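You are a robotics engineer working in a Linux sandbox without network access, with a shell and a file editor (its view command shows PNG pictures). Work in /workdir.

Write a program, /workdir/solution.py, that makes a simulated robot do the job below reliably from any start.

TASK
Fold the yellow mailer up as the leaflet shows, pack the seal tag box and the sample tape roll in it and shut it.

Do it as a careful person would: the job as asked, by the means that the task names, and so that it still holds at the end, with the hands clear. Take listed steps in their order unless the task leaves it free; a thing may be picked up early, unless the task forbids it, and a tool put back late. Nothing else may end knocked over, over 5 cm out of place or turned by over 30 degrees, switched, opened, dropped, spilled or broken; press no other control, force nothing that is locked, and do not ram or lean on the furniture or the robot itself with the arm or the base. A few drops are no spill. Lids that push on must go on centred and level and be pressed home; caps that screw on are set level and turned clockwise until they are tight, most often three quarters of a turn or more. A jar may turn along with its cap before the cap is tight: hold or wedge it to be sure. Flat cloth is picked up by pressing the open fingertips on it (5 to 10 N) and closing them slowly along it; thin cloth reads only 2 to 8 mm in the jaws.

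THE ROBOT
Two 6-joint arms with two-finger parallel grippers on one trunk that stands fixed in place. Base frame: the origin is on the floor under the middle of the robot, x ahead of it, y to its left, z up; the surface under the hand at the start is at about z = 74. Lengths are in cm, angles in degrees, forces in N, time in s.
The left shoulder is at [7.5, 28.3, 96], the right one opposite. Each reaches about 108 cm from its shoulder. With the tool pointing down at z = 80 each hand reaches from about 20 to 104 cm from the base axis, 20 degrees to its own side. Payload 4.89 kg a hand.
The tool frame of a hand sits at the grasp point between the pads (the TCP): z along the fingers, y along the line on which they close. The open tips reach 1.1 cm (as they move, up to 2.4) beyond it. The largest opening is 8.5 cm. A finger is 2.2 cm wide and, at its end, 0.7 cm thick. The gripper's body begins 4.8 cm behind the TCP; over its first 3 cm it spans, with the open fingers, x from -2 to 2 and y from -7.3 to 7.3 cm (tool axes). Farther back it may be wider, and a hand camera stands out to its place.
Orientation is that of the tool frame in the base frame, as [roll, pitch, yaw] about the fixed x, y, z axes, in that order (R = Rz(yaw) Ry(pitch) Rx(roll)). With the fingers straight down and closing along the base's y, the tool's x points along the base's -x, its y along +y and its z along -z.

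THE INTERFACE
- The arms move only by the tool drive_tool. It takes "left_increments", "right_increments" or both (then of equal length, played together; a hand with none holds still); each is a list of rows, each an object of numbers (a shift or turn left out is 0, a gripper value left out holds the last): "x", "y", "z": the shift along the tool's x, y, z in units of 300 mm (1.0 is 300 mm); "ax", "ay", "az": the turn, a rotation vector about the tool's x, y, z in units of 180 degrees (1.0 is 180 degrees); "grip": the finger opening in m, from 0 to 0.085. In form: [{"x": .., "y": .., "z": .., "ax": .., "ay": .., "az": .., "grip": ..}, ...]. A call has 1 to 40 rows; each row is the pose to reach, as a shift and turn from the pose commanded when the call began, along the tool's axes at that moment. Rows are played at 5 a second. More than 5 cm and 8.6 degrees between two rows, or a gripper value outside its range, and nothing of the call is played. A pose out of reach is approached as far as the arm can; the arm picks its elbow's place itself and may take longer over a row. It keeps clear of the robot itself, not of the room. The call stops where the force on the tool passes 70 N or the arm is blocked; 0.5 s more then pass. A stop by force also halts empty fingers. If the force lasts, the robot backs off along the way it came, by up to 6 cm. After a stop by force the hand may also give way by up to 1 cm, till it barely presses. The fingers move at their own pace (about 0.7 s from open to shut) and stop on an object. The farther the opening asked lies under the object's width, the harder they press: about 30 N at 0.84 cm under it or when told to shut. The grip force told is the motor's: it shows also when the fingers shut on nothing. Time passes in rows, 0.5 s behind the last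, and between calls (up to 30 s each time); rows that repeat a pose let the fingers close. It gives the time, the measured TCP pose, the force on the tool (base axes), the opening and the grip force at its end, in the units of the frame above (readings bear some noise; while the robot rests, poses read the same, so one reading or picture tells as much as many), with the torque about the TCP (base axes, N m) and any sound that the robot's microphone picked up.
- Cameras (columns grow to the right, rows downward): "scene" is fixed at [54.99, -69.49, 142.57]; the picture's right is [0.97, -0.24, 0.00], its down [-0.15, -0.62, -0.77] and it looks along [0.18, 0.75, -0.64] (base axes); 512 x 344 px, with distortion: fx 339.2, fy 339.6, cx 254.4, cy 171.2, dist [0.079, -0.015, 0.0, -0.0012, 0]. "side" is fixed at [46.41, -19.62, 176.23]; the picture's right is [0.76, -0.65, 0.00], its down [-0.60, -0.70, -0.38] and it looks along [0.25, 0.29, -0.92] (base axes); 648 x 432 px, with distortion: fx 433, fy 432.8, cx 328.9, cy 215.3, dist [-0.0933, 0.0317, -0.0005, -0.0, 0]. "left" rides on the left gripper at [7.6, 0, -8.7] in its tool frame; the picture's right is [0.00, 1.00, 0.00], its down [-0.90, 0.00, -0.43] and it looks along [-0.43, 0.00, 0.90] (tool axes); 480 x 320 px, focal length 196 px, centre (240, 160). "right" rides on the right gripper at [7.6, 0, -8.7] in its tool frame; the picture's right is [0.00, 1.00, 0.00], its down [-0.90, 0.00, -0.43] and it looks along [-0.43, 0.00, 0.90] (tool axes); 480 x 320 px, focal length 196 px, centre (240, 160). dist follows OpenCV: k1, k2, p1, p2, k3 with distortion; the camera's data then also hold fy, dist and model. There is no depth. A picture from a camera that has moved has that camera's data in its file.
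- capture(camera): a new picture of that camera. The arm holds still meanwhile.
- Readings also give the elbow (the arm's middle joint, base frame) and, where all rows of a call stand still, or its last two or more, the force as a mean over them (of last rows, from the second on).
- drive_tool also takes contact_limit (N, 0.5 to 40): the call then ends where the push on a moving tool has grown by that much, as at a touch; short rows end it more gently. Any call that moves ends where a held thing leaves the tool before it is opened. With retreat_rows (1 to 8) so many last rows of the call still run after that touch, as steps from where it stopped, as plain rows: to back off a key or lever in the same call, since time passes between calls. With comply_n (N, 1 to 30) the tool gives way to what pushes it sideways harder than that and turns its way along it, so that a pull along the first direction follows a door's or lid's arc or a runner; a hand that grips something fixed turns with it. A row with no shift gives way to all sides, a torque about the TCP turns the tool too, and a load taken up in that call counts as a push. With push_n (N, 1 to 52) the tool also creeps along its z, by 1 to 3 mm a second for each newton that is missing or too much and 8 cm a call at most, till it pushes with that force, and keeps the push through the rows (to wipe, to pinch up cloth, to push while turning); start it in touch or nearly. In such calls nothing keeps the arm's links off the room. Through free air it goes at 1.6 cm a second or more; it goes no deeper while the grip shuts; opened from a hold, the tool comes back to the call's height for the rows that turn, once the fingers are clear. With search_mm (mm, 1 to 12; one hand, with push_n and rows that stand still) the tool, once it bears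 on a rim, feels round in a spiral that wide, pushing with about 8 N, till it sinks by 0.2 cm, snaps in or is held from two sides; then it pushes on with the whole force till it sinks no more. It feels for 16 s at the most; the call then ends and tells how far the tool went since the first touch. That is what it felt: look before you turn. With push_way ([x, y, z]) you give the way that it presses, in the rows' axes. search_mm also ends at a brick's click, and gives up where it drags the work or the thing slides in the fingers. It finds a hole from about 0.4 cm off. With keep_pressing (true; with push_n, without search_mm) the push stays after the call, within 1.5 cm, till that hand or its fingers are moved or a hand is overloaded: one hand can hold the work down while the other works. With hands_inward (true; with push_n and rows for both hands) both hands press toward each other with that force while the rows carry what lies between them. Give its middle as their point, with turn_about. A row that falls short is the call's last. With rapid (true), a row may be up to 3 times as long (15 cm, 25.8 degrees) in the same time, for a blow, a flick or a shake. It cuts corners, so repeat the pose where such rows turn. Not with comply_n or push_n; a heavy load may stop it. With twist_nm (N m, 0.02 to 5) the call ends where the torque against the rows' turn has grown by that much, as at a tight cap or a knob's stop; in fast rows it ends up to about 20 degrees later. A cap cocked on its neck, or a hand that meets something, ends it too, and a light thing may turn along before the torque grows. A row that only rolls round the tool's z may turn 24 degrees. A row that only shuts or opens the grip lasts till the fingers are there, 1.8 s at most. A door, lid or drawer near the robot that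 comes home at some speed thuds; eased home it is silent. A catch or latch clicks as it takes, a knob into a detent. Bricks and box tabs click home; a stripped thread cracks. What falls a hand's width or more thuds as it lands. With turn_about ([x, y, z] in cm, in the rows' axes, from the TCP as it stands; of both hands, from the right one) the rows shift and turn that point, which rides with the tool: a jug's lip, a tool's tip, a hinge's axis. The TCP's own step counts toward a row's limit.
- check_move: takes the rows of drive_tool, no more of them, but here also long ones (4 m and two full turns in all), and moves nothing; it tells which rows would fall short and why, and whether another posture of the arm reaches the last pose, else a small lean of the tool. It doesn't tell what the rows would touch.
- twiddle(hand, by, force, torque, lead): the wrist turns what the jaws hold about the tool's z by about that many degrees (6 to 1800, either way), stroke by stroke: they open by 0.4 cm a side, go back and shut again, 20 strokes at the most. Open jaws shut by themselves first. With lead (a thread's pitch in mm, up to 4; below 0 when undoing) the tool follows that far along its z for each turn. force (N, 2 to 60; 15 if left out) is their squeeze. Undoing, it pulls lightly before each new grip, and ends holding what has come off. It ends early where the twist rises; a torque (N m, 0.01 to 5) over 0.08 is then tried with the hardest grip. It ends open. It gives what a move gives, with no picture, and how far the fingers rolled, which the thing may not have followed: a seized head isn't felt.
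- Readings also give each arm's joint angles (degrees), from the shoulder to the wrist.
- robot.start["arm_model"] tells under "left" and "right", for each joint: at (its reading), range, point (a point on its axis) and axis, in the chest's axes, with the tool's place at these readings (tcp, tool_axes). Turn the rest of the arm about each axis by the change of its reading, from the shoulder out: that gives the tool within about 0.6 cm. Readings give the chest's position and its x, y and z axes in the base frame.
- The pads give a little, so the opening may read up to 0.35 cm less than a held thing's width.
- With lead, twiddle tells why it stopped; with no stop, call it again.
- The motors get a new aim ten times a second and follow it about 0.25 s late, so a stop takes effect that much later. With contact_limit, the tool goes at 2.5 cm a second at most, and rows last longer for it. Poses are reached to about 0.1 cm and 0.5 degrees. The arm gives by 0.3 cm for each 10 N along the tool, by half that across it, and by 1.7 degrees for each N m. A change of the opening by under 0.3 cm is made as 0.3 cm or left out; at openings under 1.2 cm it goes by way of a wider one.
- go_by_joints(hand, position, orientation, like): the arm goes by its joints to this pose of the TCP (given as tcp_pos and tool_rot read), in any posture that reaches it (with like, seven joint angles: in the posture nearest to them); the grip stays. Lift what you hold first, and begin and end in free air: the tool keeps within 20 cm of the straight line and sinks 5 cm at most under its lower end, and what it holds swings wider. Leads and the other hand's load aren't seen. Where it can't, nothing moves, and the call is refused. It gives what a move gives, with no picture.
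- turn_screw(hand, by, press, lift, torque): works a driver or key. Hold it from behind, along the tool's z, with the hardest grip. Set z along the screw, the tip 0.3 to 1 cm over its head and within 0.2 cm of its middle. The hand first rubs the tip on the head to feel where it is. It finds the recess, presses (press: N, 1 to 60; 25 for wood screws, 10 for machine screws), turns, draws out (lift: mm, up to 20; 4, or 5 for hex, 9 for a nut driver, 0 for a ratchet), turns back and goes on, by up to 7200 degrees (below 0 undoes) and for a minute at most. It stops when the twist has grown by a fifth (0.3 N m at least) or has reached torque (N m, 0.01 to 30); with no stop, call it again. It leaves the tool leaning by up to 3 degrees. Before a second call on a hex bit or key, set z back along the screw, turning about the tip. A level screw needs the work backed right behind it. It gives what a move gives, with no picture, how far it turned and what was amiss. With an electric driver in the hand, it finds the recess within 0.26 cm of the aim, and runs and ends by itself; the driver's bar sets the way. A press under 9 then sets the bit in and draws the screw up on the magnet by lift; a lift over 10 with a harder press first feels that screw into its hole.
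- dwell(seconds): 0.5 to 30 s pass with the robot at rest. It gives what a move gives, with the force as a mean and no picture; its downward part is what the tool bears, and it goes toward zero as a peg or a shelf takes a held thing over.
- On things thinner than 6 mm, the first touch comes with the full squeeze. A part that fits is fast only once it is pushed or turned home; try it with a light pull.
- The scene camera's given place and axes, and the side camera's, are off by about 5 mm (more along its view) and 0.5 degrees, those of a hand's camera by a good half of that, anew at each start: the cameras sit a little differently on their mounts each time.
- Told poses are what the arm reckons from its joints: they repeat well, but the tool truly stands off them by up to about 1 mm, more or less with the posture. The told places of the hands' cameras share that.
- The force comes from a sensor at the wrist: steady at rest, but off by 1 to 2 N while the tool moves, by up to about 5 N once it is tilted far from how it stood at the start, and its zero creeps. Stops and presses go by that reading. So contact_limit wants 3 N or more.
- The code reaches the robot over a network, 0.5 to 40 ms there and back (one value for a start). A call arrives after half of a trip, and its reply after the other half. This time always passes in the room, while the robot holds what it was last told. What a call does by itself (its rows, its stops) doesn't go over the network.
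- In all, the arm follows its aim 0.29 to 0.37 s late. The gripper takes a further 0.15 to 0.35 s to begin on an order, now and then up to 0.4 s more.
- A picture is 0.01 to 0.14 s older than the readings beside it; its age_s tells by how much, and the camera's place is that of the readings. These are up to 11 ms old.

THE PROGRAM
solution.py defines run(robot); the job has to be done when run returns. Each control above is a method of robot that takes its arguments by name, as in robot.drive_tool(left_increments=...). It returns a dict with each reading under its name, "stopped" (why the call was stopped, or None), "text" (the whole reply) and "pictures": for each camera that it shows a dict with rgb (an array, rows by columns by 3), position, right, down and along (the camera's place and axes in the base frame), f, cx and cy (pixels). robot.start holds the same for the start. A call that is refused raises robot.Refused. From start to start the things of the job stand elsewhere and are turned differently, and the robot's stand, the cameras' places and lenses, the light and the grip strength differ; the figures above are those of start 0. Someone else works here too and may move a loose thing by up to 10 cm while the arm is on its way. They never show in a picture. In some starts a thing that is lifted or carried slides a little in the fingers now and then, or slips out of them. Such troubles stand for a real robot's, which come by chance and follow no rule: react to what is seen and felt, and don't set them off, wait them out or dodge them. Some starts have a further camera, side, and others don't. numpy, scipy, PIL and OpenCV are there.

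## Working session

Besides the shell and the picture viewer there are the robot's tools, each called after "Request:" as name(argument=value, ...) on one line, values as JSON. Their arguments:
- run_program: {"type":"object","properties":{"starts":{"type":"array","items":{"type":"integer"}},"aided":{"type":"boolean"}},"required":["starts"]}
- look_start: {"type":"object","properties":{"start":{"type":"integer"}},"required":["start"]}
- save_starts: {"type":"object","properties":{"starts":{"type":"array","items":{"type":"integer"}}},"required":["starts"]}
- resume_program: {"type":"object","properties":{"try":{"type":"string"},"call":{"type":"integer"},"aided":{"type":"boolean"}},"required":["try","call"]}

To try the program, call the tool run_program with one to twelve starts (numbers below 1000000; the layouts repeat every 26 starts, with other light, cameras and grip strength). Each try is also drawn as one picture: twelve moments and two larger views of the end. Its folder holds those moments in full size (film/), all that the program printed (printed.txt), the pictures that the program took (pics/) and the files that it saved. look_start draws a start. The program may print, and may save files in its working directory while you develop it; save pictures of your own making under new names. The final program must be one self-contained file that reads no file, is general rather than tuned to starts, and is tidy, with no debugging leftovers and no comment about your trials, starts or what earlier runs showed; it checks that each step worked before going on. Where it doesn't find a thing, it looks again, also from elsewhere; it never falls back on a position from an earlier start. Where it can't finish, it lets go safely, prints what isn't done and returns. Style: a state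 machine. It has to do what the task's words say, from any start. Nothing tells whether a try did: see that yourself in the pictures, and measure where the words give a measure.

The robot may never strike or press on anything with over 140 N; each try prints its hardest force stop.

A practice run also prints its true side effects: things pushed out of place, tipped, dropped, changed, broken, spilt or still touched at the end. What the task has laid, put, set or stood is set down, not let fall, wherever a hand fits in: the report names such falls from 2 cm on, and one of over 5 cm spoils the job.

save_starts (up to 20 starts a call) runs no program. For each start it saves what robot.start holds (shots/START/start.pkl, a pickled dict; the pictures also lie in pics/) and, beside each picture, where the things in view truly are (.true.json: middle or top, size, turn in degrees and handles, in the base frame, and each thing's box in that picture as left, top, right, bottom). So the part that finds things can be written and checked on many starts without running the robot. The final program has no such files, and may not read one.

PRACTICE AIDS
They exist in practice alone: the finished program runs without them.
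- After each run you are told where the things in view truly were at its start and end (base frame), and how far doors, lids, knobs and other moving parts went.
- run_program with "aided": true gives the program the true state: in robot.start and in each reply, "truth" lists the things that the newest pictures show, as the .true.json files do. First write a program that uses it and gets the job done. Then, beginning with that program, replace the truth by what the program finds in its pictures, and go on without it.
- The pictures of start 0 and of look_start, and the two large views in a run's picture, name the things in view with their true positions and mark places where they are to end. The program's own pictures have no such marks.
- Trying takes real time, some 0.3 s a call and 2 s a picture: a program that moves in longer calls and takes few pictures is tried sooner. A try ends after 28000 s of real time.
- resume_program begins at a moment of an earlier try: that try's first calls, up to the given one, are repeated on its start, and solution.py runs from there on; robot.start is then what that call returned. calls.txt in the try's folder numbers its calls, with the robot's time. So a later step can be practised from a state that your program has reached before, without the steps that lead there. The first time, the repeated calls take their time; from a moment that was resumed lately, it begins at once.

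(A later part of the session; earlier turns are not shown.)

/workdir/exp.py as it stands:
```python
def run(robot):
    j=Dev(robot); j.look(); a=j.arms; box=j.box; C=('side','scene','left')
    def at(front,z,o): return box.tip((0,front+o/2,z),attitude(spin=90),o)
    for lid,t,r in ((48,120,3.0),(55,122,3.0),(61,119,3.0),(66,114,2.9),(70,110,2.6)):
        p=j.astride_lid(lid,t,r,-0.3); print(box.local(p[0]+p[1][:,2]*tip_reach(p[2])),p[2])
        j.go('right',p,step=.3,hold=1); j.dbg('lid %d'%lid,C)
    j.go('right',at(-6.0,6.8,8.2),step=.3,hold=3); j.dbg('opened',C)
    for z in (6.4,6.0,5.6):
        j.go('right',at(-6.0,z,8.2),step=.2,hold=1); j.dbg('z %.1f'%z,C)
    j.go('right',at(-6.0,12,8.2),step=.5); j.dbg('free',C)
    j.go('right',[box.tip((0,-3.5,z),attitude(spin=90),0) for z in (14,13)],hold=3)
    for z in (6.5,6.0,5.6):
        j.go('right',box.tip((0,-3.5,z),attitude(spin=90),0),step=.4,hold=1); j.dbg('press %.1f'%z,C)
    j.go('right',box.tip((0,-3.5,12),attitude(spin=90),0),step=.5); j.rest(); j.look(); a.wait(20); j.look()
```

```bash
cd /workdir; ls; wc -l src/*.py exp.py; cat build.sh
```

```text
__pycache__
build.sh
dry.py
exp.py
kin.py
kin_hull.py
lib0.py
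mont.py
pics
runs
shots
solution.py
src
start0
tmp
vis0.py
  188 src/a_base.py
   56 src/b_model.py
  267 src/c_vision.py
  284 src/d_job.py
   43 src/dev.py
   14 exp.py
  852 total
#!/bin/bash
cd /workdir; for f in src/[a-z]_*.py src/dev.py exp.py; do cat $f; echo; echo; done > solution.py; python3 -m py_compile solution.py; date
```

```bash
cd /workdir; cat src/a_base.py src/b_model.py
```

```text
from itertools import product

import cv2
import numpy as np
from scipy.spatial.transform import Rotation

HANDS = ('left', 'right')
HAND = {-1: 'left', 1: 'right'}
TABLE_Z = 74.0
CARD = 0.3
UP = np.array([0.0, 0.0, 1.0])
SHOULDER = {'left': np.array([6.0, 42.0]), 'right': np.array([6.0, -42.0])}


class Trouble(Exception):
    """A step did not work and cannot be put right."""


def vec(*values):
    return np.array(values, float)


def unit(v):
    v = np.asarray(v, float)
    return v / np.linalg.norm(v)


def sin(degrees):
    return np.sin(np.radians(degrees))


def cos(degrees):
    return np.cos(np.radians(degrees))


def wrap(degrees):
    return (degrees + 180) % 360 - 180


def turn(axis, degrees):
    return cv2.Rodrigues(np.radians(degrees) * unit(axis))[0]


def steps(first, last, size):
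    return np.linspace(first, last, int(np.ceil(abs(last - first) / size)) + 1)


def attitude(spin=0.0, side=0.0, back=0.0):
    """Tool axes in the mailer's frame: fingers down and camera to the front, spun about the
    vertical, then leant so that the wrist lies toward +u (side) and toward +v (back)."""
    down = np.array([[0.0, -1.0, 0.0], [-1.0, 0.0, 0.0], [0.0, 0.0, -1.0]])
    return turn((1, 0, 0), -back) @ turn((0, 1, 0), side) @ turn(UP, spin) @ down


def tip_reach(opening):
    """How far the fingertips stand beyond the TCP at this opening."""
    return np.sqrt(32.5 - (opening / 2 - 0.47) ** 2) - 3.27


def tip_extent(axes, direction, opening=0.0):
    """How far the corners of the fingertips stand out from their middle in this direction."""
    along = np.abs(axes.T @ direction)
    return 1.05 * along[0] + (opening / 2 + 0.62) * along[1]


def to_numbers(pose):
    """A pose as place, lean, spin and opening: between two of these the wrist never winds up."""
    position, axes, opening = pose
    hinge = np.cross(-UP, axes[:, 2])
    lean = hinge * np.arctan2(np.linalg.norm(hinge), -axes[2, 2]) / max(np.linalg.norm(hinge), 1e-9)
    upright = Rotation.from_rotvec(-lean).as_matrix() @ axes
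    return np.r_[position, np.degrees(lean), np.degrees(np.arctan2(-upright[1, 0], -upright[0, 0])), opening]


def to_pose(numbers):
    lean = Rotation.from_rotvec(np.radians(numbers[3:6])).as_matrix()
    return numbers[:3], lean @ turn(UP, numbers[6]) @ np.diag([-1.0, 1.0, -1.0]), numbers[7]


class Frame:
    """A place and heading on the table."""

    def __init__(self, x, y, yaw):
        self.x, self.y, self.yaw = float(x), float(y), float(yaw)
        self.origin = vec(x, y, TABLE_Z)
        self.axes = turn(UP, yaw)

    def world(self, point):
        return self.origin + np.asarray(point, float) @ self.axes.T

    def local(self, point):
        return (np.asarray(point, float) - self.origin) @ self.axes

    def tip(self, point, axes, opening=0.0):
        """The hand's pose that puts the middle between its fingertips at this point."""
        axes = self.axes @ axes
        return self.world(point) - axes[:, 2] * tip_reach(opening), axes, opening

    def against(self, point, normal, axes, opening=0.0):
        """The hand's pose whose fingertips just touch the plane through this point."""
        normal = unit(normal)
        return self.tip(np.asarray(point, float) + normal * tip_extent(axes, normal, opening), axes, opening)

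    def under(self, edge, normal, axes, overlap):
        """The shut hand's pose that bears a panel's edge, or its face once the fingers point at it."""
        wrist = -axes[:, 2]
        return self.against(edge - overlap * wrist + max(0, overlap * wrist @ normal) * normal, normal, axes)


class Arms:
    """Drives both hands through absolute poses: (position, axes, opening)."""

    def __init__(self, robot):
        self.robot = robot
        self.reply = robot.start
        self.aim = {hand: self.measured(hand) + (self.opening(hand),) for hand in HANDS}

    def measured(self, hand):
        axes = Rotation.from_euler('xyz', self.reply[hand + '_tool_rot'], degrees=True).as_matrix()
        return np.array(self.reply[hand + '_tcp_pos'], float), axes

    def opening(self, hand):
        return float(np.clip(self.reply[hand + '_opening'], 0, 8.5))

    def force(self, hand):
        return np.array(self.reply[hand + '_ft_force'], float)

    def shifted(self, hand, shift=(0, 0, 0), opening=None):
        position, axes, width = self.aim[hand]
        return position + shift, axes, width if opening is None else opening

    def rows(self, hand, poses):
        start, start_axes, _ = self.aim[hand]
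        rows = []
        for position, axes, opening in poses:
            shift = start_axes.T @ (position - start) / 30
            spin = Rotation.from_matrix(start_axes.T @ axes).as_rotvec() / np.pi
            values = [*shift, *spin, np.clip(opening, 0, 8.5) / 100]
            rows.append(dict(zip(('x', 'y', 'z', 'ax', 'ay', 'az', 'grip'), map(float, values))))
        return rows

    def plan(self, paths, step, swing):
        """Cuts the hands' paths into rows that are played together."""
        rows = {hand: [] for hand in paths}
        at = {hand: to_numbers(self.aim[hand]) for hand in paths}
        for k in range(max(map(len, paths.values()))):
            goal = {hand: to_numbers(path[min(k, len(path) - 1)]) for hand, path in paths.items()}
            gaps = [goal[hand] - at[hand] for hand in paths]
            count = int(np.ceil(max(max(np.linalg.norm(gap[:3]) / step,
                                        (np.linalg.norm(gap[3:6]) + abs(gap[6])) / swing, 0.5) for gap in gaps)))
            for hand, gap in zip(paths, gaps):
                rows[hand] += [to_pose(at[hand] + gap * t) for t in np.arange(1, count + 1) / count]
            at = goal
        return rows

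    def move(self, paths, step=4.0, swing=8.0, hold=0, limit=None):
        """Runs each hand through its pose or list of poses. Tells whether it came to the end."""
        paths = {hand: path if isinstance(path, list) else [path] for hand, path in paths.items()}
        plan = {hand: rows + rows[-1:] * hold for hand, rows in self.plan(paths, step, swing).items()}
        options = {'contact_limit': limit} if limit else {}
        for first in range(0, len(next(iter(plan.values()))), 40):
            part = {hand: rows[first:first + 40] for hand, rows in plan.items()}
            self.reply = self.robot.drive_tool(
                **{hand + '_increments': self.rows(hand, rows) for hand, rows in part.items()}, **options)
            astray = [hand for hand, rows in part.items() if np.linalg.norm(self.measured(hand)[0] - rows[-1][0]) > 3]
            for hand, rows in part.items():
                halted = self.reply['stopped'] or hand in astray
                self.aim[hand] = self.measured(hand) + (rows[-1][2],) if halted else rows[-1]
            if self.reply['stopped'] or astray:
                return False
        return True

    def push(self, hand, direction, newtons, path=(), step=0.5, keep=False):
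        """Presses this way with this force while the hand follows the path."""
        poses = [self.aim[hand]] * 5 + (self.plan({hand: list(path)}, step, 8)[hand] if path else [])
        way = [float(part) for part in self.aim[hand][1].T @ direction]
        self.reply = self.robot.drive_tool(**{hand + '_increments': self.rows(hand, poses)},
                                           push_n=newtons, push_way=way, keep_pressing=keep)
        self.settle(hand)

    def settle(self, hand):
        self.aim[hand] = self.measured(hand) + self.aim[hand][2:]

    def wait(self, seconds):
        self.reply = self.robot.dwell(seconds=seconds)

    def picture(self, camera):
        return self.robot.capture(camera=camera)['pictures'][camera]
FRONT, BACK, LID, TUCK = -5.16, 5.16, 11.26, 21.23
EAR, OUTER, TOP, INNER, WING = 8.98, 9.32, 15.43, 16.11, 8.19
HINGE_Z = CARD / 2
SQUARE = -90.0


def mirrored(half):
    return half + [(-u, v) for u, v in reversed(half)]


def blank_panels():
    """Each panel of the flat blank: parent, outward direction, distance of its crease, outline."""
    panels = {
        'base': (None, None, None, mirrored([(OUTER, FRONT), (OUTER, BACK)])),
        'front': ('base', (0, -1), BACK,
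                  mirrored([(0.5, -10.4), (1, -11.33), (EAR, -11.33), (EAR, FRONT)])),
        'back': ('base', (0, 1), BACK, mirrored([(EAR, BACK), (EAR, LID)])),
        'lid': ('back', (0, 1), LID, mirrored([(WING, LID), (WING, TUCK)])),
        'tuck': ('lid', (0, 1), TUCK, mirrored([(7.76, TUCK), (7.76, 24.6), (7.1, 26.1), (5.5, 26.75)]))}
    for end, name in HAND.items():
        def placed(points, side=1):
            return [(end * u, side * v) for u, v in points]

        def strip(*half):
            return placed(list(half) + [(u, -v) for u, v in reversed(half)])
        ear = [(EAR, 5.45), (13.7, 5.45), (13.7, 9.55), (11.2, 11.05), (EAR, 11.15)]
        wing = [(WING, 11.5), (9.3, 11.7), (10.9, 12.7), (12.3, 14.2), (13.4, 15.8), (13.4, 18.6), (WING, 20.7)]
        panels.update({
            name + ' front ear': ('front', (end, 0), EAR, placed(ear, -1)),
            name + ' back ear': ('back', (end, 0), EAR, placed(ear)),
            name + ' wing': ('lid', (end, 0), WING, placed(wing)),
            name + ' outer': ('base', (end, 0), OUTER, strip((OUTER, 5.33), (TOP, 5.33))),
            name + ' top': (name + ' outer', (end, 0), TOP, strip((TOP, 4.98), (INNER, 4.98))),
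            name + ' inner': (name + ' top', (end, 0), INNER, strip((INNER, 4.98), (22.08, 4.62)))})
    return panels


PANELS = blank_panels()


def placement(name, folds):
    """The turn and shift that take a panel from the flat blank to where these folds put it."""
    parent, outward, distance, _ = PANELS[name]
    if parent is None:
        return np.eye(3), np.zeros(3)
    outward = vec(*outward, 0)
    hinge = outward * distance + HINGE_Z * UP
    bend = turn(np.cross(outward, UP), folds.get(name, 0.0))
    axes, shift = placement(parent, folds)
    return axes @ bend, axes @ (hinge - bend @ hinge) + shift


def on_panel(name, u, v, folds):
    """A point of the blank on a panel's outer face, and that face's normal, in the mailer's frame."""
    axes, shift = placement(name, folds)
    return axes @ vec(u, v, 0) + shift, -axes[:, 2]
```

```bash
cd /workdir; cat src/c_vision.py
```

```text
def hand_parts(opening, own):
    """Boxes, in the tool's axes, that enclose a hand; its own camera sees only the fingers."""
    half, tip = opening / 2, tip_reach(opening)
    parts = []
    for side in (-1, 1):
        parts += [((-1.2, 1.2), (side * (half - 0.1), side * (half + 1.0)), (tip - 4, tip + 0.1)),
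                  ((-1.4, 1.4), (side * (half - 0.6), side * (half + 3.4)), (tip - 7, tip - 3.3)),
                  ((-2, 2), (0, side * 7.5), (-9, -4.5))]
    if not own:
        parts += [((-6.5, 10), (-4.6, 4.6), (-12, -7.8))]
        parts += [((-5, 5), (-5, 5), (z - 8, z)) for z in (-8, -16, -24)]
    return [np.array(list(product(*part))) for part in parts]


def filled(polygons, shape):
    mask = np.zeros(shape, np.uint8)
    for polygon in polygons:
        cv2.fillPoly(mask, [np.round(np.clip(polygon, -3000, 3000) * 8).astype(np.int32)], 1, shift=3)
    return mask > 0


def sample(image, pixels):
    pixels = pixels.astype(np.float32)
    return cv2.remap(image.astype(np.float32), pixels[..., 0], pixels[..., 1], cv2.INTER_LINEAR)


def grown(mask, pixels):
    return cv2.dilate(mask.astype(np.uint8), np.ones((2 * pixels + 1,) * 2, np.uint8)) > 0


class View:
    """A picture of a hand's camera, split into the colours that matter."""

    def __init__(self, hand, picture, mount, hands):
        self.hand, self.mount = hand, mount
        self.position = np.array(picture['position'], float)
        self.axes = np.array([picture[key] for key in ('right', 'down', 'along')], float)
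        self.focal, self.centre = picture['f'], vec(picture['cx'], picture['cy']) - 0.5
        red, green, blue = cv2.split(cv2.GaussianBlur(np.asarray(picture['rgb'], np.float32), (0, 0), 0.7) + 2)
        self.size = red.shape
        self.light = np.log(red + green)
        self.known = ~grown(self.hidden_by(hands), 2)
        self.contrast = {'yellow': green - 2 * blue, 'cool': blue - 0.75 * red, 'brown': red - 1.2 * green}
        cool = (self.contrast['cool'] > 0) & (blue > 25)
        self.colour = {'yellow': (self.contrast['yellow'] > 0) & (red < 1.7 * green) & (red > green), 'cool': cool,
                       'teal': cool & (green > 1.2 * red) & (green < 1.35 * blue) & (blue < 1.25 * green),
                       'purple': cool & (blue > 1.35 * green) & (red > 1.2 * green),
                       'brown': (self.contrast['brown'] > 0) & (green < 1.8 * blue) & (green > 1.1 * blue)}

    def hidden_by(self, hands):
        hulls = []
        for hand, (position, axes, opening) in hands.items():
            for part in hand_parts(opening, hand == self.hand):
                corners = position + part @ axes.T
                if ((corners - self.position) @ self.axes[2]).min() > 1.5:
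                    hulls.append(cv2.convexHull(self.project(corners).astype(np.float32))[:, 0])
        return filled(hulls, self.size)

    def camera(self, mount=None):
        """The camera's place and axes, given how it sits off its mount: three shifts, three turns."""
        mount = self.mount if mount is None else mount
        return self.position + mount[:3] @ self.axes, cv2.Rodrigues(np.radians(mount[3:]))[0] @ self.axes

    def project(self, points, mount=None):
        position, axes = self.camera(mount)
        local = (points - position) @ axes.T
        return self.centre + self.focal * local[..., :2] / np.maximum(local[..., 2:], 1.0)

    def rays(self, pixels):
        slopes = (np.asarray(pixels, float) - self.centre) / self.focal
        return np.concatenate([slopes, np.ones_like(slopes[..., :1])], axis=-1) @ self.camera()[1]

    def ground(self, pixels, height=0.0):
        """Where these pixels' rays meet a level plane this far above the table."""
        position, rays = self.camera()[0], self.rays(pixels)
        return position + rays * (TABLE_Z + height - position[2]) / np.minimum(rays[..., 2:], -0.05)

    def patches(self, colour, height):
        """Each patch of this colour: its area in square cm and its middle, were it at this height."""
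        mask = self.colour[colour] & self.known
        count, labels, stats, middles = cv2.connectedComponentsWithStats(grown(mask, 2).astype(np.uint8))
        for k in range(1, count):
            a, b, c = self.ground(middles[k] + np.array([[0, 0], [1, 0], [0, 1]]), height)
            yield (mask & (labels == k)).sum() * np.linalg.norm(np.cross(b - a, c - a)), a


def rim_gaps(view, colour, polygons, reach):
    """Places on the outline of these polygons, and how far outward of each the colour ends."""
    first = np.concatenate(polygons)
    ends = np.cumsum([len(polygon) for polygon in polygons])
    following = np.concatenate([np.roll(np.arange(end - len(p), end), -1) for end, p in zip(ends, polygons)])
    sides = first[following] - first
    lengths = np.linalg.norm(sides, axis=1) + 1e-9
    counts = np.clip(np.round(lengths / 4), 1, 60).astype(int)
    index = np.repeat(np.arange(len(first)), counts)
    share = np.concatenate([(np.arange(count) + 0.5) / count for count in counts])[:, None]
    points = first[index] + share * sides[index]
    normals = (sides[:, ::-1] * (1, -1) / lengths[:, None])[index]
    mask = filled(polygons, view.size)
    around = sample(mask, points[:, None] + vec(-4, -2, 2, 4)[:, None] * normals[:, None])
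    outward = around[:, :2].mean(1) - around[:, 2:].mean(1)
    normals *= np.sign(outward)[:, None]
    offsets = np.arange(-reach - 2.5, reach + 2.6, 0.5)
    line = points[:, None] + offsets[:, None] * normals[:, None]
    level, known = sample(view.contrast[colour], line), sample(view.known, line) > 0.99
    inner, here, after, outer = level[:, :-10], level[:, 5:-5], level[:, 6:-4], level[:, 10:]
    middle = (inner + outer) / 2
    drops = (inner > 0) & (outer < 0) & (here >= middle) & (np.c_[here[:, 1:] < middle[:, 1:], after[:, -1] < 0])
    drops &= known[:, :-10] & known[:, 10:]
    row, best = np.arange(len(points)), np.where(drops, np.abs(offsets[5:-5]), np.inf).argmin(1)
    part = np.clip((here - middle)[row, best] / np.maximum((here - after)[row, best], 1e-3), 0, 1)
    good = drops[row, best] & (np.abs(outward) > 0.85)
    return index[good], following[index][good], share[good], normals[good], (offsets[5:-5][best] + part / 2)[good]


def align(views, colour, outline, start, slack, reaches):
    """Varies the values till outline(values, view) lies on the colour's rim in all views."""
    start, slack = np.array(start, float), np.array(slack, float)
    values = start.copy()
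    for reach in reaches:
        slopes, gaps = [], []
        for view in views:
            polygons = outline(values, view)
            first, second, share, normals, gap = rim_gaps(view, colour, polygons, reach)
            moves = np.array([np.concatenate(outline(values + nudge, view)) - np.concatenate(polygons)
                              for nudge in np.diag(slack / 1000)]) * 1000
            slopes.append(((moves[:, first] * (1 - share) + moves[:, second] * share) * normals).sum(2).T)
            gaps.append(gap)
        slopes, gaps = np.concatenate(slopes), np.concatenate(gaps)
        change = np.zeros(len(values))
        for _ in range(5):
            weighted = slopes.T / (1 + (4 * (gaps - slopes @ change) / reach) ** 2) / reach
            change = np.linalg.solve(weighted @ slopes + np.eye(len(values)), weighted @ gaps + (start - values) / slack)
        values += change * slack
    return values


def agreement(views, colour, outline, values):
    """The share of the thing's outline and of the colour around it that coincide, where they can be seen."""
    both = either = 0
    for view in views:
        drawn = filled(outline(values, view), view.size)
        seen = view.colour[colour] & view.known & grown(drawn, max(3, int(np.sqrt(drawn.sum()) / 4)))
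        both += (seen & drawn).sum()
        either += (seen | drawn & view.known).sum()
    return both / max(either, 50)


def mailer_faces(frame, folds, eye):
    """The corners of each panel's face that is turned to the eye."""
    faces = []
    for name, (_, _, _, corners) in PANELS.items():
        axes, shift = placement(name, folds)
        corners = frame.world(np.array(corners) @ axes[:, :2].T + HINGE_Z * axes[:, 2] + shift)
        normal = frame.axes @ axes[:, 2]
        faces.append(corners + HINGE_Z * np.tanh(10 * normal @ unit(eye - corners[0])) * normal)
    return faces


def mailer_outline(folds, free=()):
    """The mailer's outline as a function of x, y, yaw and the angles of the free creases."""
    def outline(values, view, mount=None):
        bent = {**folds, **dict(zip(free, values[3:]))}
        return [view.project(face, mount) for face in mailer_faces(Frame(*values[:3]), bent, view.position)]
    return outline


def fit_mailer(views, guess, folds, free=(), reaches=(12, 8, 5, 3, 3)):
    """Refines a guess of the mailer's place. Gives its frame, the free angles and the agreement."""
    outline = mailer_outline(folds, free)
    start = [guess.x, guess.y, guess.yaw, *(folds.get(name, 0) for name in free)]
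    values = align(views, 'yellow', outline, start, [5, 5, 20] + [6] * len(free), reaches)
    return Frame(*values[:3]), dict(zip(free, values[3:])), agreement(views, 'yellow', outline, values)


def search_mailer(views, folds, free=()):
    """Finds the mailer wherever it lies and however it is turned."""
    outline = mailer_outline(folds)

    def middle(masks):
        pixels = [np.argwhere(mask[::3, ::3] & view.known[::3, ::3])[:, ::-1] * 3 for view, mask in zip(views, masks)]
        points = np.concatenate([view.ground(some) for view, some in zip(views, pixels)])
        return points[:, :2].mean(0) if len(points) > 20 else None
    solid = [grown(~grown(~view.colour['yellow'], 6), 9) & view.colour['yellow'] for view in views]
    target = middle(solid)
    if target is None:
        return None, {}, 0.0
    tries = []
    for yaw in range(-180, 180, 15):
        values = vec(*target, yaw)
        for _ in range(3):
            drawn = middle([filled(outline(values, view), view.size) for view in views])
            values[:2] += 0 if drawn is None else target - drawn
        tries.append((agreement(views, 'yellow', outline, values), Frame(*values)))
    tries.sort(key=lambda entry: -entry[0])
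    fits = [fit_mailer(views, frame, folds, free, (20, 20, 12, 8, 5, 3, 3)) for _, frame in tries[:5]]
    return max(fits, key=lambda fit: fit[2])


def calibrate(views, frame):
    """Finds how the cameras sit on their mounts from several views of the flat blank."""
    flat = mailer_outline({})
    own = {hand: slice(3 + 6 * k, 9 + 6 * k) for k, hand in enumerate(HANDS)}
    values = align(views, 'yellow', lambda values, view: flat(values, view, values[own[view.hand]]),
                   [frame.x, frame.y, frame.yaw] + [0] * 12, [5, 5, 20] + [0.3] * 12, (8, 5, 3, 2, 2))
    return Frame(*values[:3]), {hand: values[own[hand]] for hand in HANDS}


def table_edge(views):
    """The table's front edge as a frame on it, square to it; None where too little of it shows."""
    xs, ys = np.arange(40, 80, 0.1), np.arange(-40.0, 40.0)
    grid = np.stack([*np.meshgrid(xs, ys), np.full((len(ys), len(xs)), TABLE_Z)], axis=-1)
    found = []
    for view in views:
        pixels = view.project(grid)
        brown, level = sample(view.colour['brown'] & view.known, pixels), sample(view.contrast['brown'], pixels)
        floor = sample(view.known & ~view.colour['yellow'], pixels) * (level < 0)
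        for y, table, beyond, rise in zip(ys, brown, floor, level):
            k = np.convolve(table > 0.5, np.ones(15), 'valid').argmax()
            if k > 20 and table[k:k + 15].mean() > 0.8 and beyond[k - 20:k - 5].mean() > 0.95:
                found.append((y, xs[k - 8] + 0.1 * (rise[k - 8:k + 8] < rise[[k - 8, k + 8]].mean()).sum() - 0.05))
    if len(found) < 25:
        return None
    y, x = np.array(found).T
    slope, middle = 0.0, np.median(x)
    for width in (2, 1, 0.5, 0.3):
        slope, middle = np.polyfit(y, x, 1, w=1 / (1 + ((x - middle - slope * y) / width) ** 2))
    return Frame(middle, 0, SQUARE - np.degrees(np.arctan(slope)))


class Item:
    """A thing to pack: an upright prism that is known by its colour."""

    def __init__(self, name, hand, colour, footprint, height):
        self.name, self.hand, self.colour, self.height = name, hand, colour, height
        self.footprint = np.c_[footprint, np.zeros(len(footprint))]
        self.width = np.ptp(self.footprint[:, 0])
        self.radius = np.linalg.norm(self.footprint, axis=1).max()
        self.round = len(footprint) > 4
        self.frame = None

    def outline(self, values, view, floor=0.0):
        bottom = Frame(*values).world(self.footprint) + floor * UP
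        low, high = view.project(bottom), view.project(bottom + self.height * UP)
        return [low, high] + [np.array([low[k - 1], low[k], high[k], high[k - 1]]) for k in range(len(low))]

    def find(self, views, floor=0.0):
        """The frame in which it lies flat at this height, or None."""
        def outline(values, view):
            return self.outline(values, view, floor)
        fits = [(0.0, None)]
        for view in views:
            for area, place in view.patches(self.colour, floor + self.height):
                if 4 < area < 90 and place[0] < 97:
                    for yaw in [0] if self.round else range(0, 180, 30):
                        values = align([view], 'cool', outline, [*place[:2], yaw], [3, 3, 0.01 if self.round else 40],
                                       (10, 8, 6, 4, 3, 2))
                        fits.append((agreement([view], 'cool', outline, values), Frame(*values)))
        score, frame = max(fits, key=lambda fit: fit[0])
        self.score = score
        return frame if score > 0.6 else None


def things_to_pack():
    ring = [(2.8 * cos(angle), 2.8 * sin(angle)) for angle in range(0, 360, 30)]
    return [Item('sample tape roll', 'right', 'purple', ring, 1.8),
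            Item('seal tag box', 'left', 'teal', mirrored([(2.3, -3.6), (2.3, 3.6)]), 1.7)]
```

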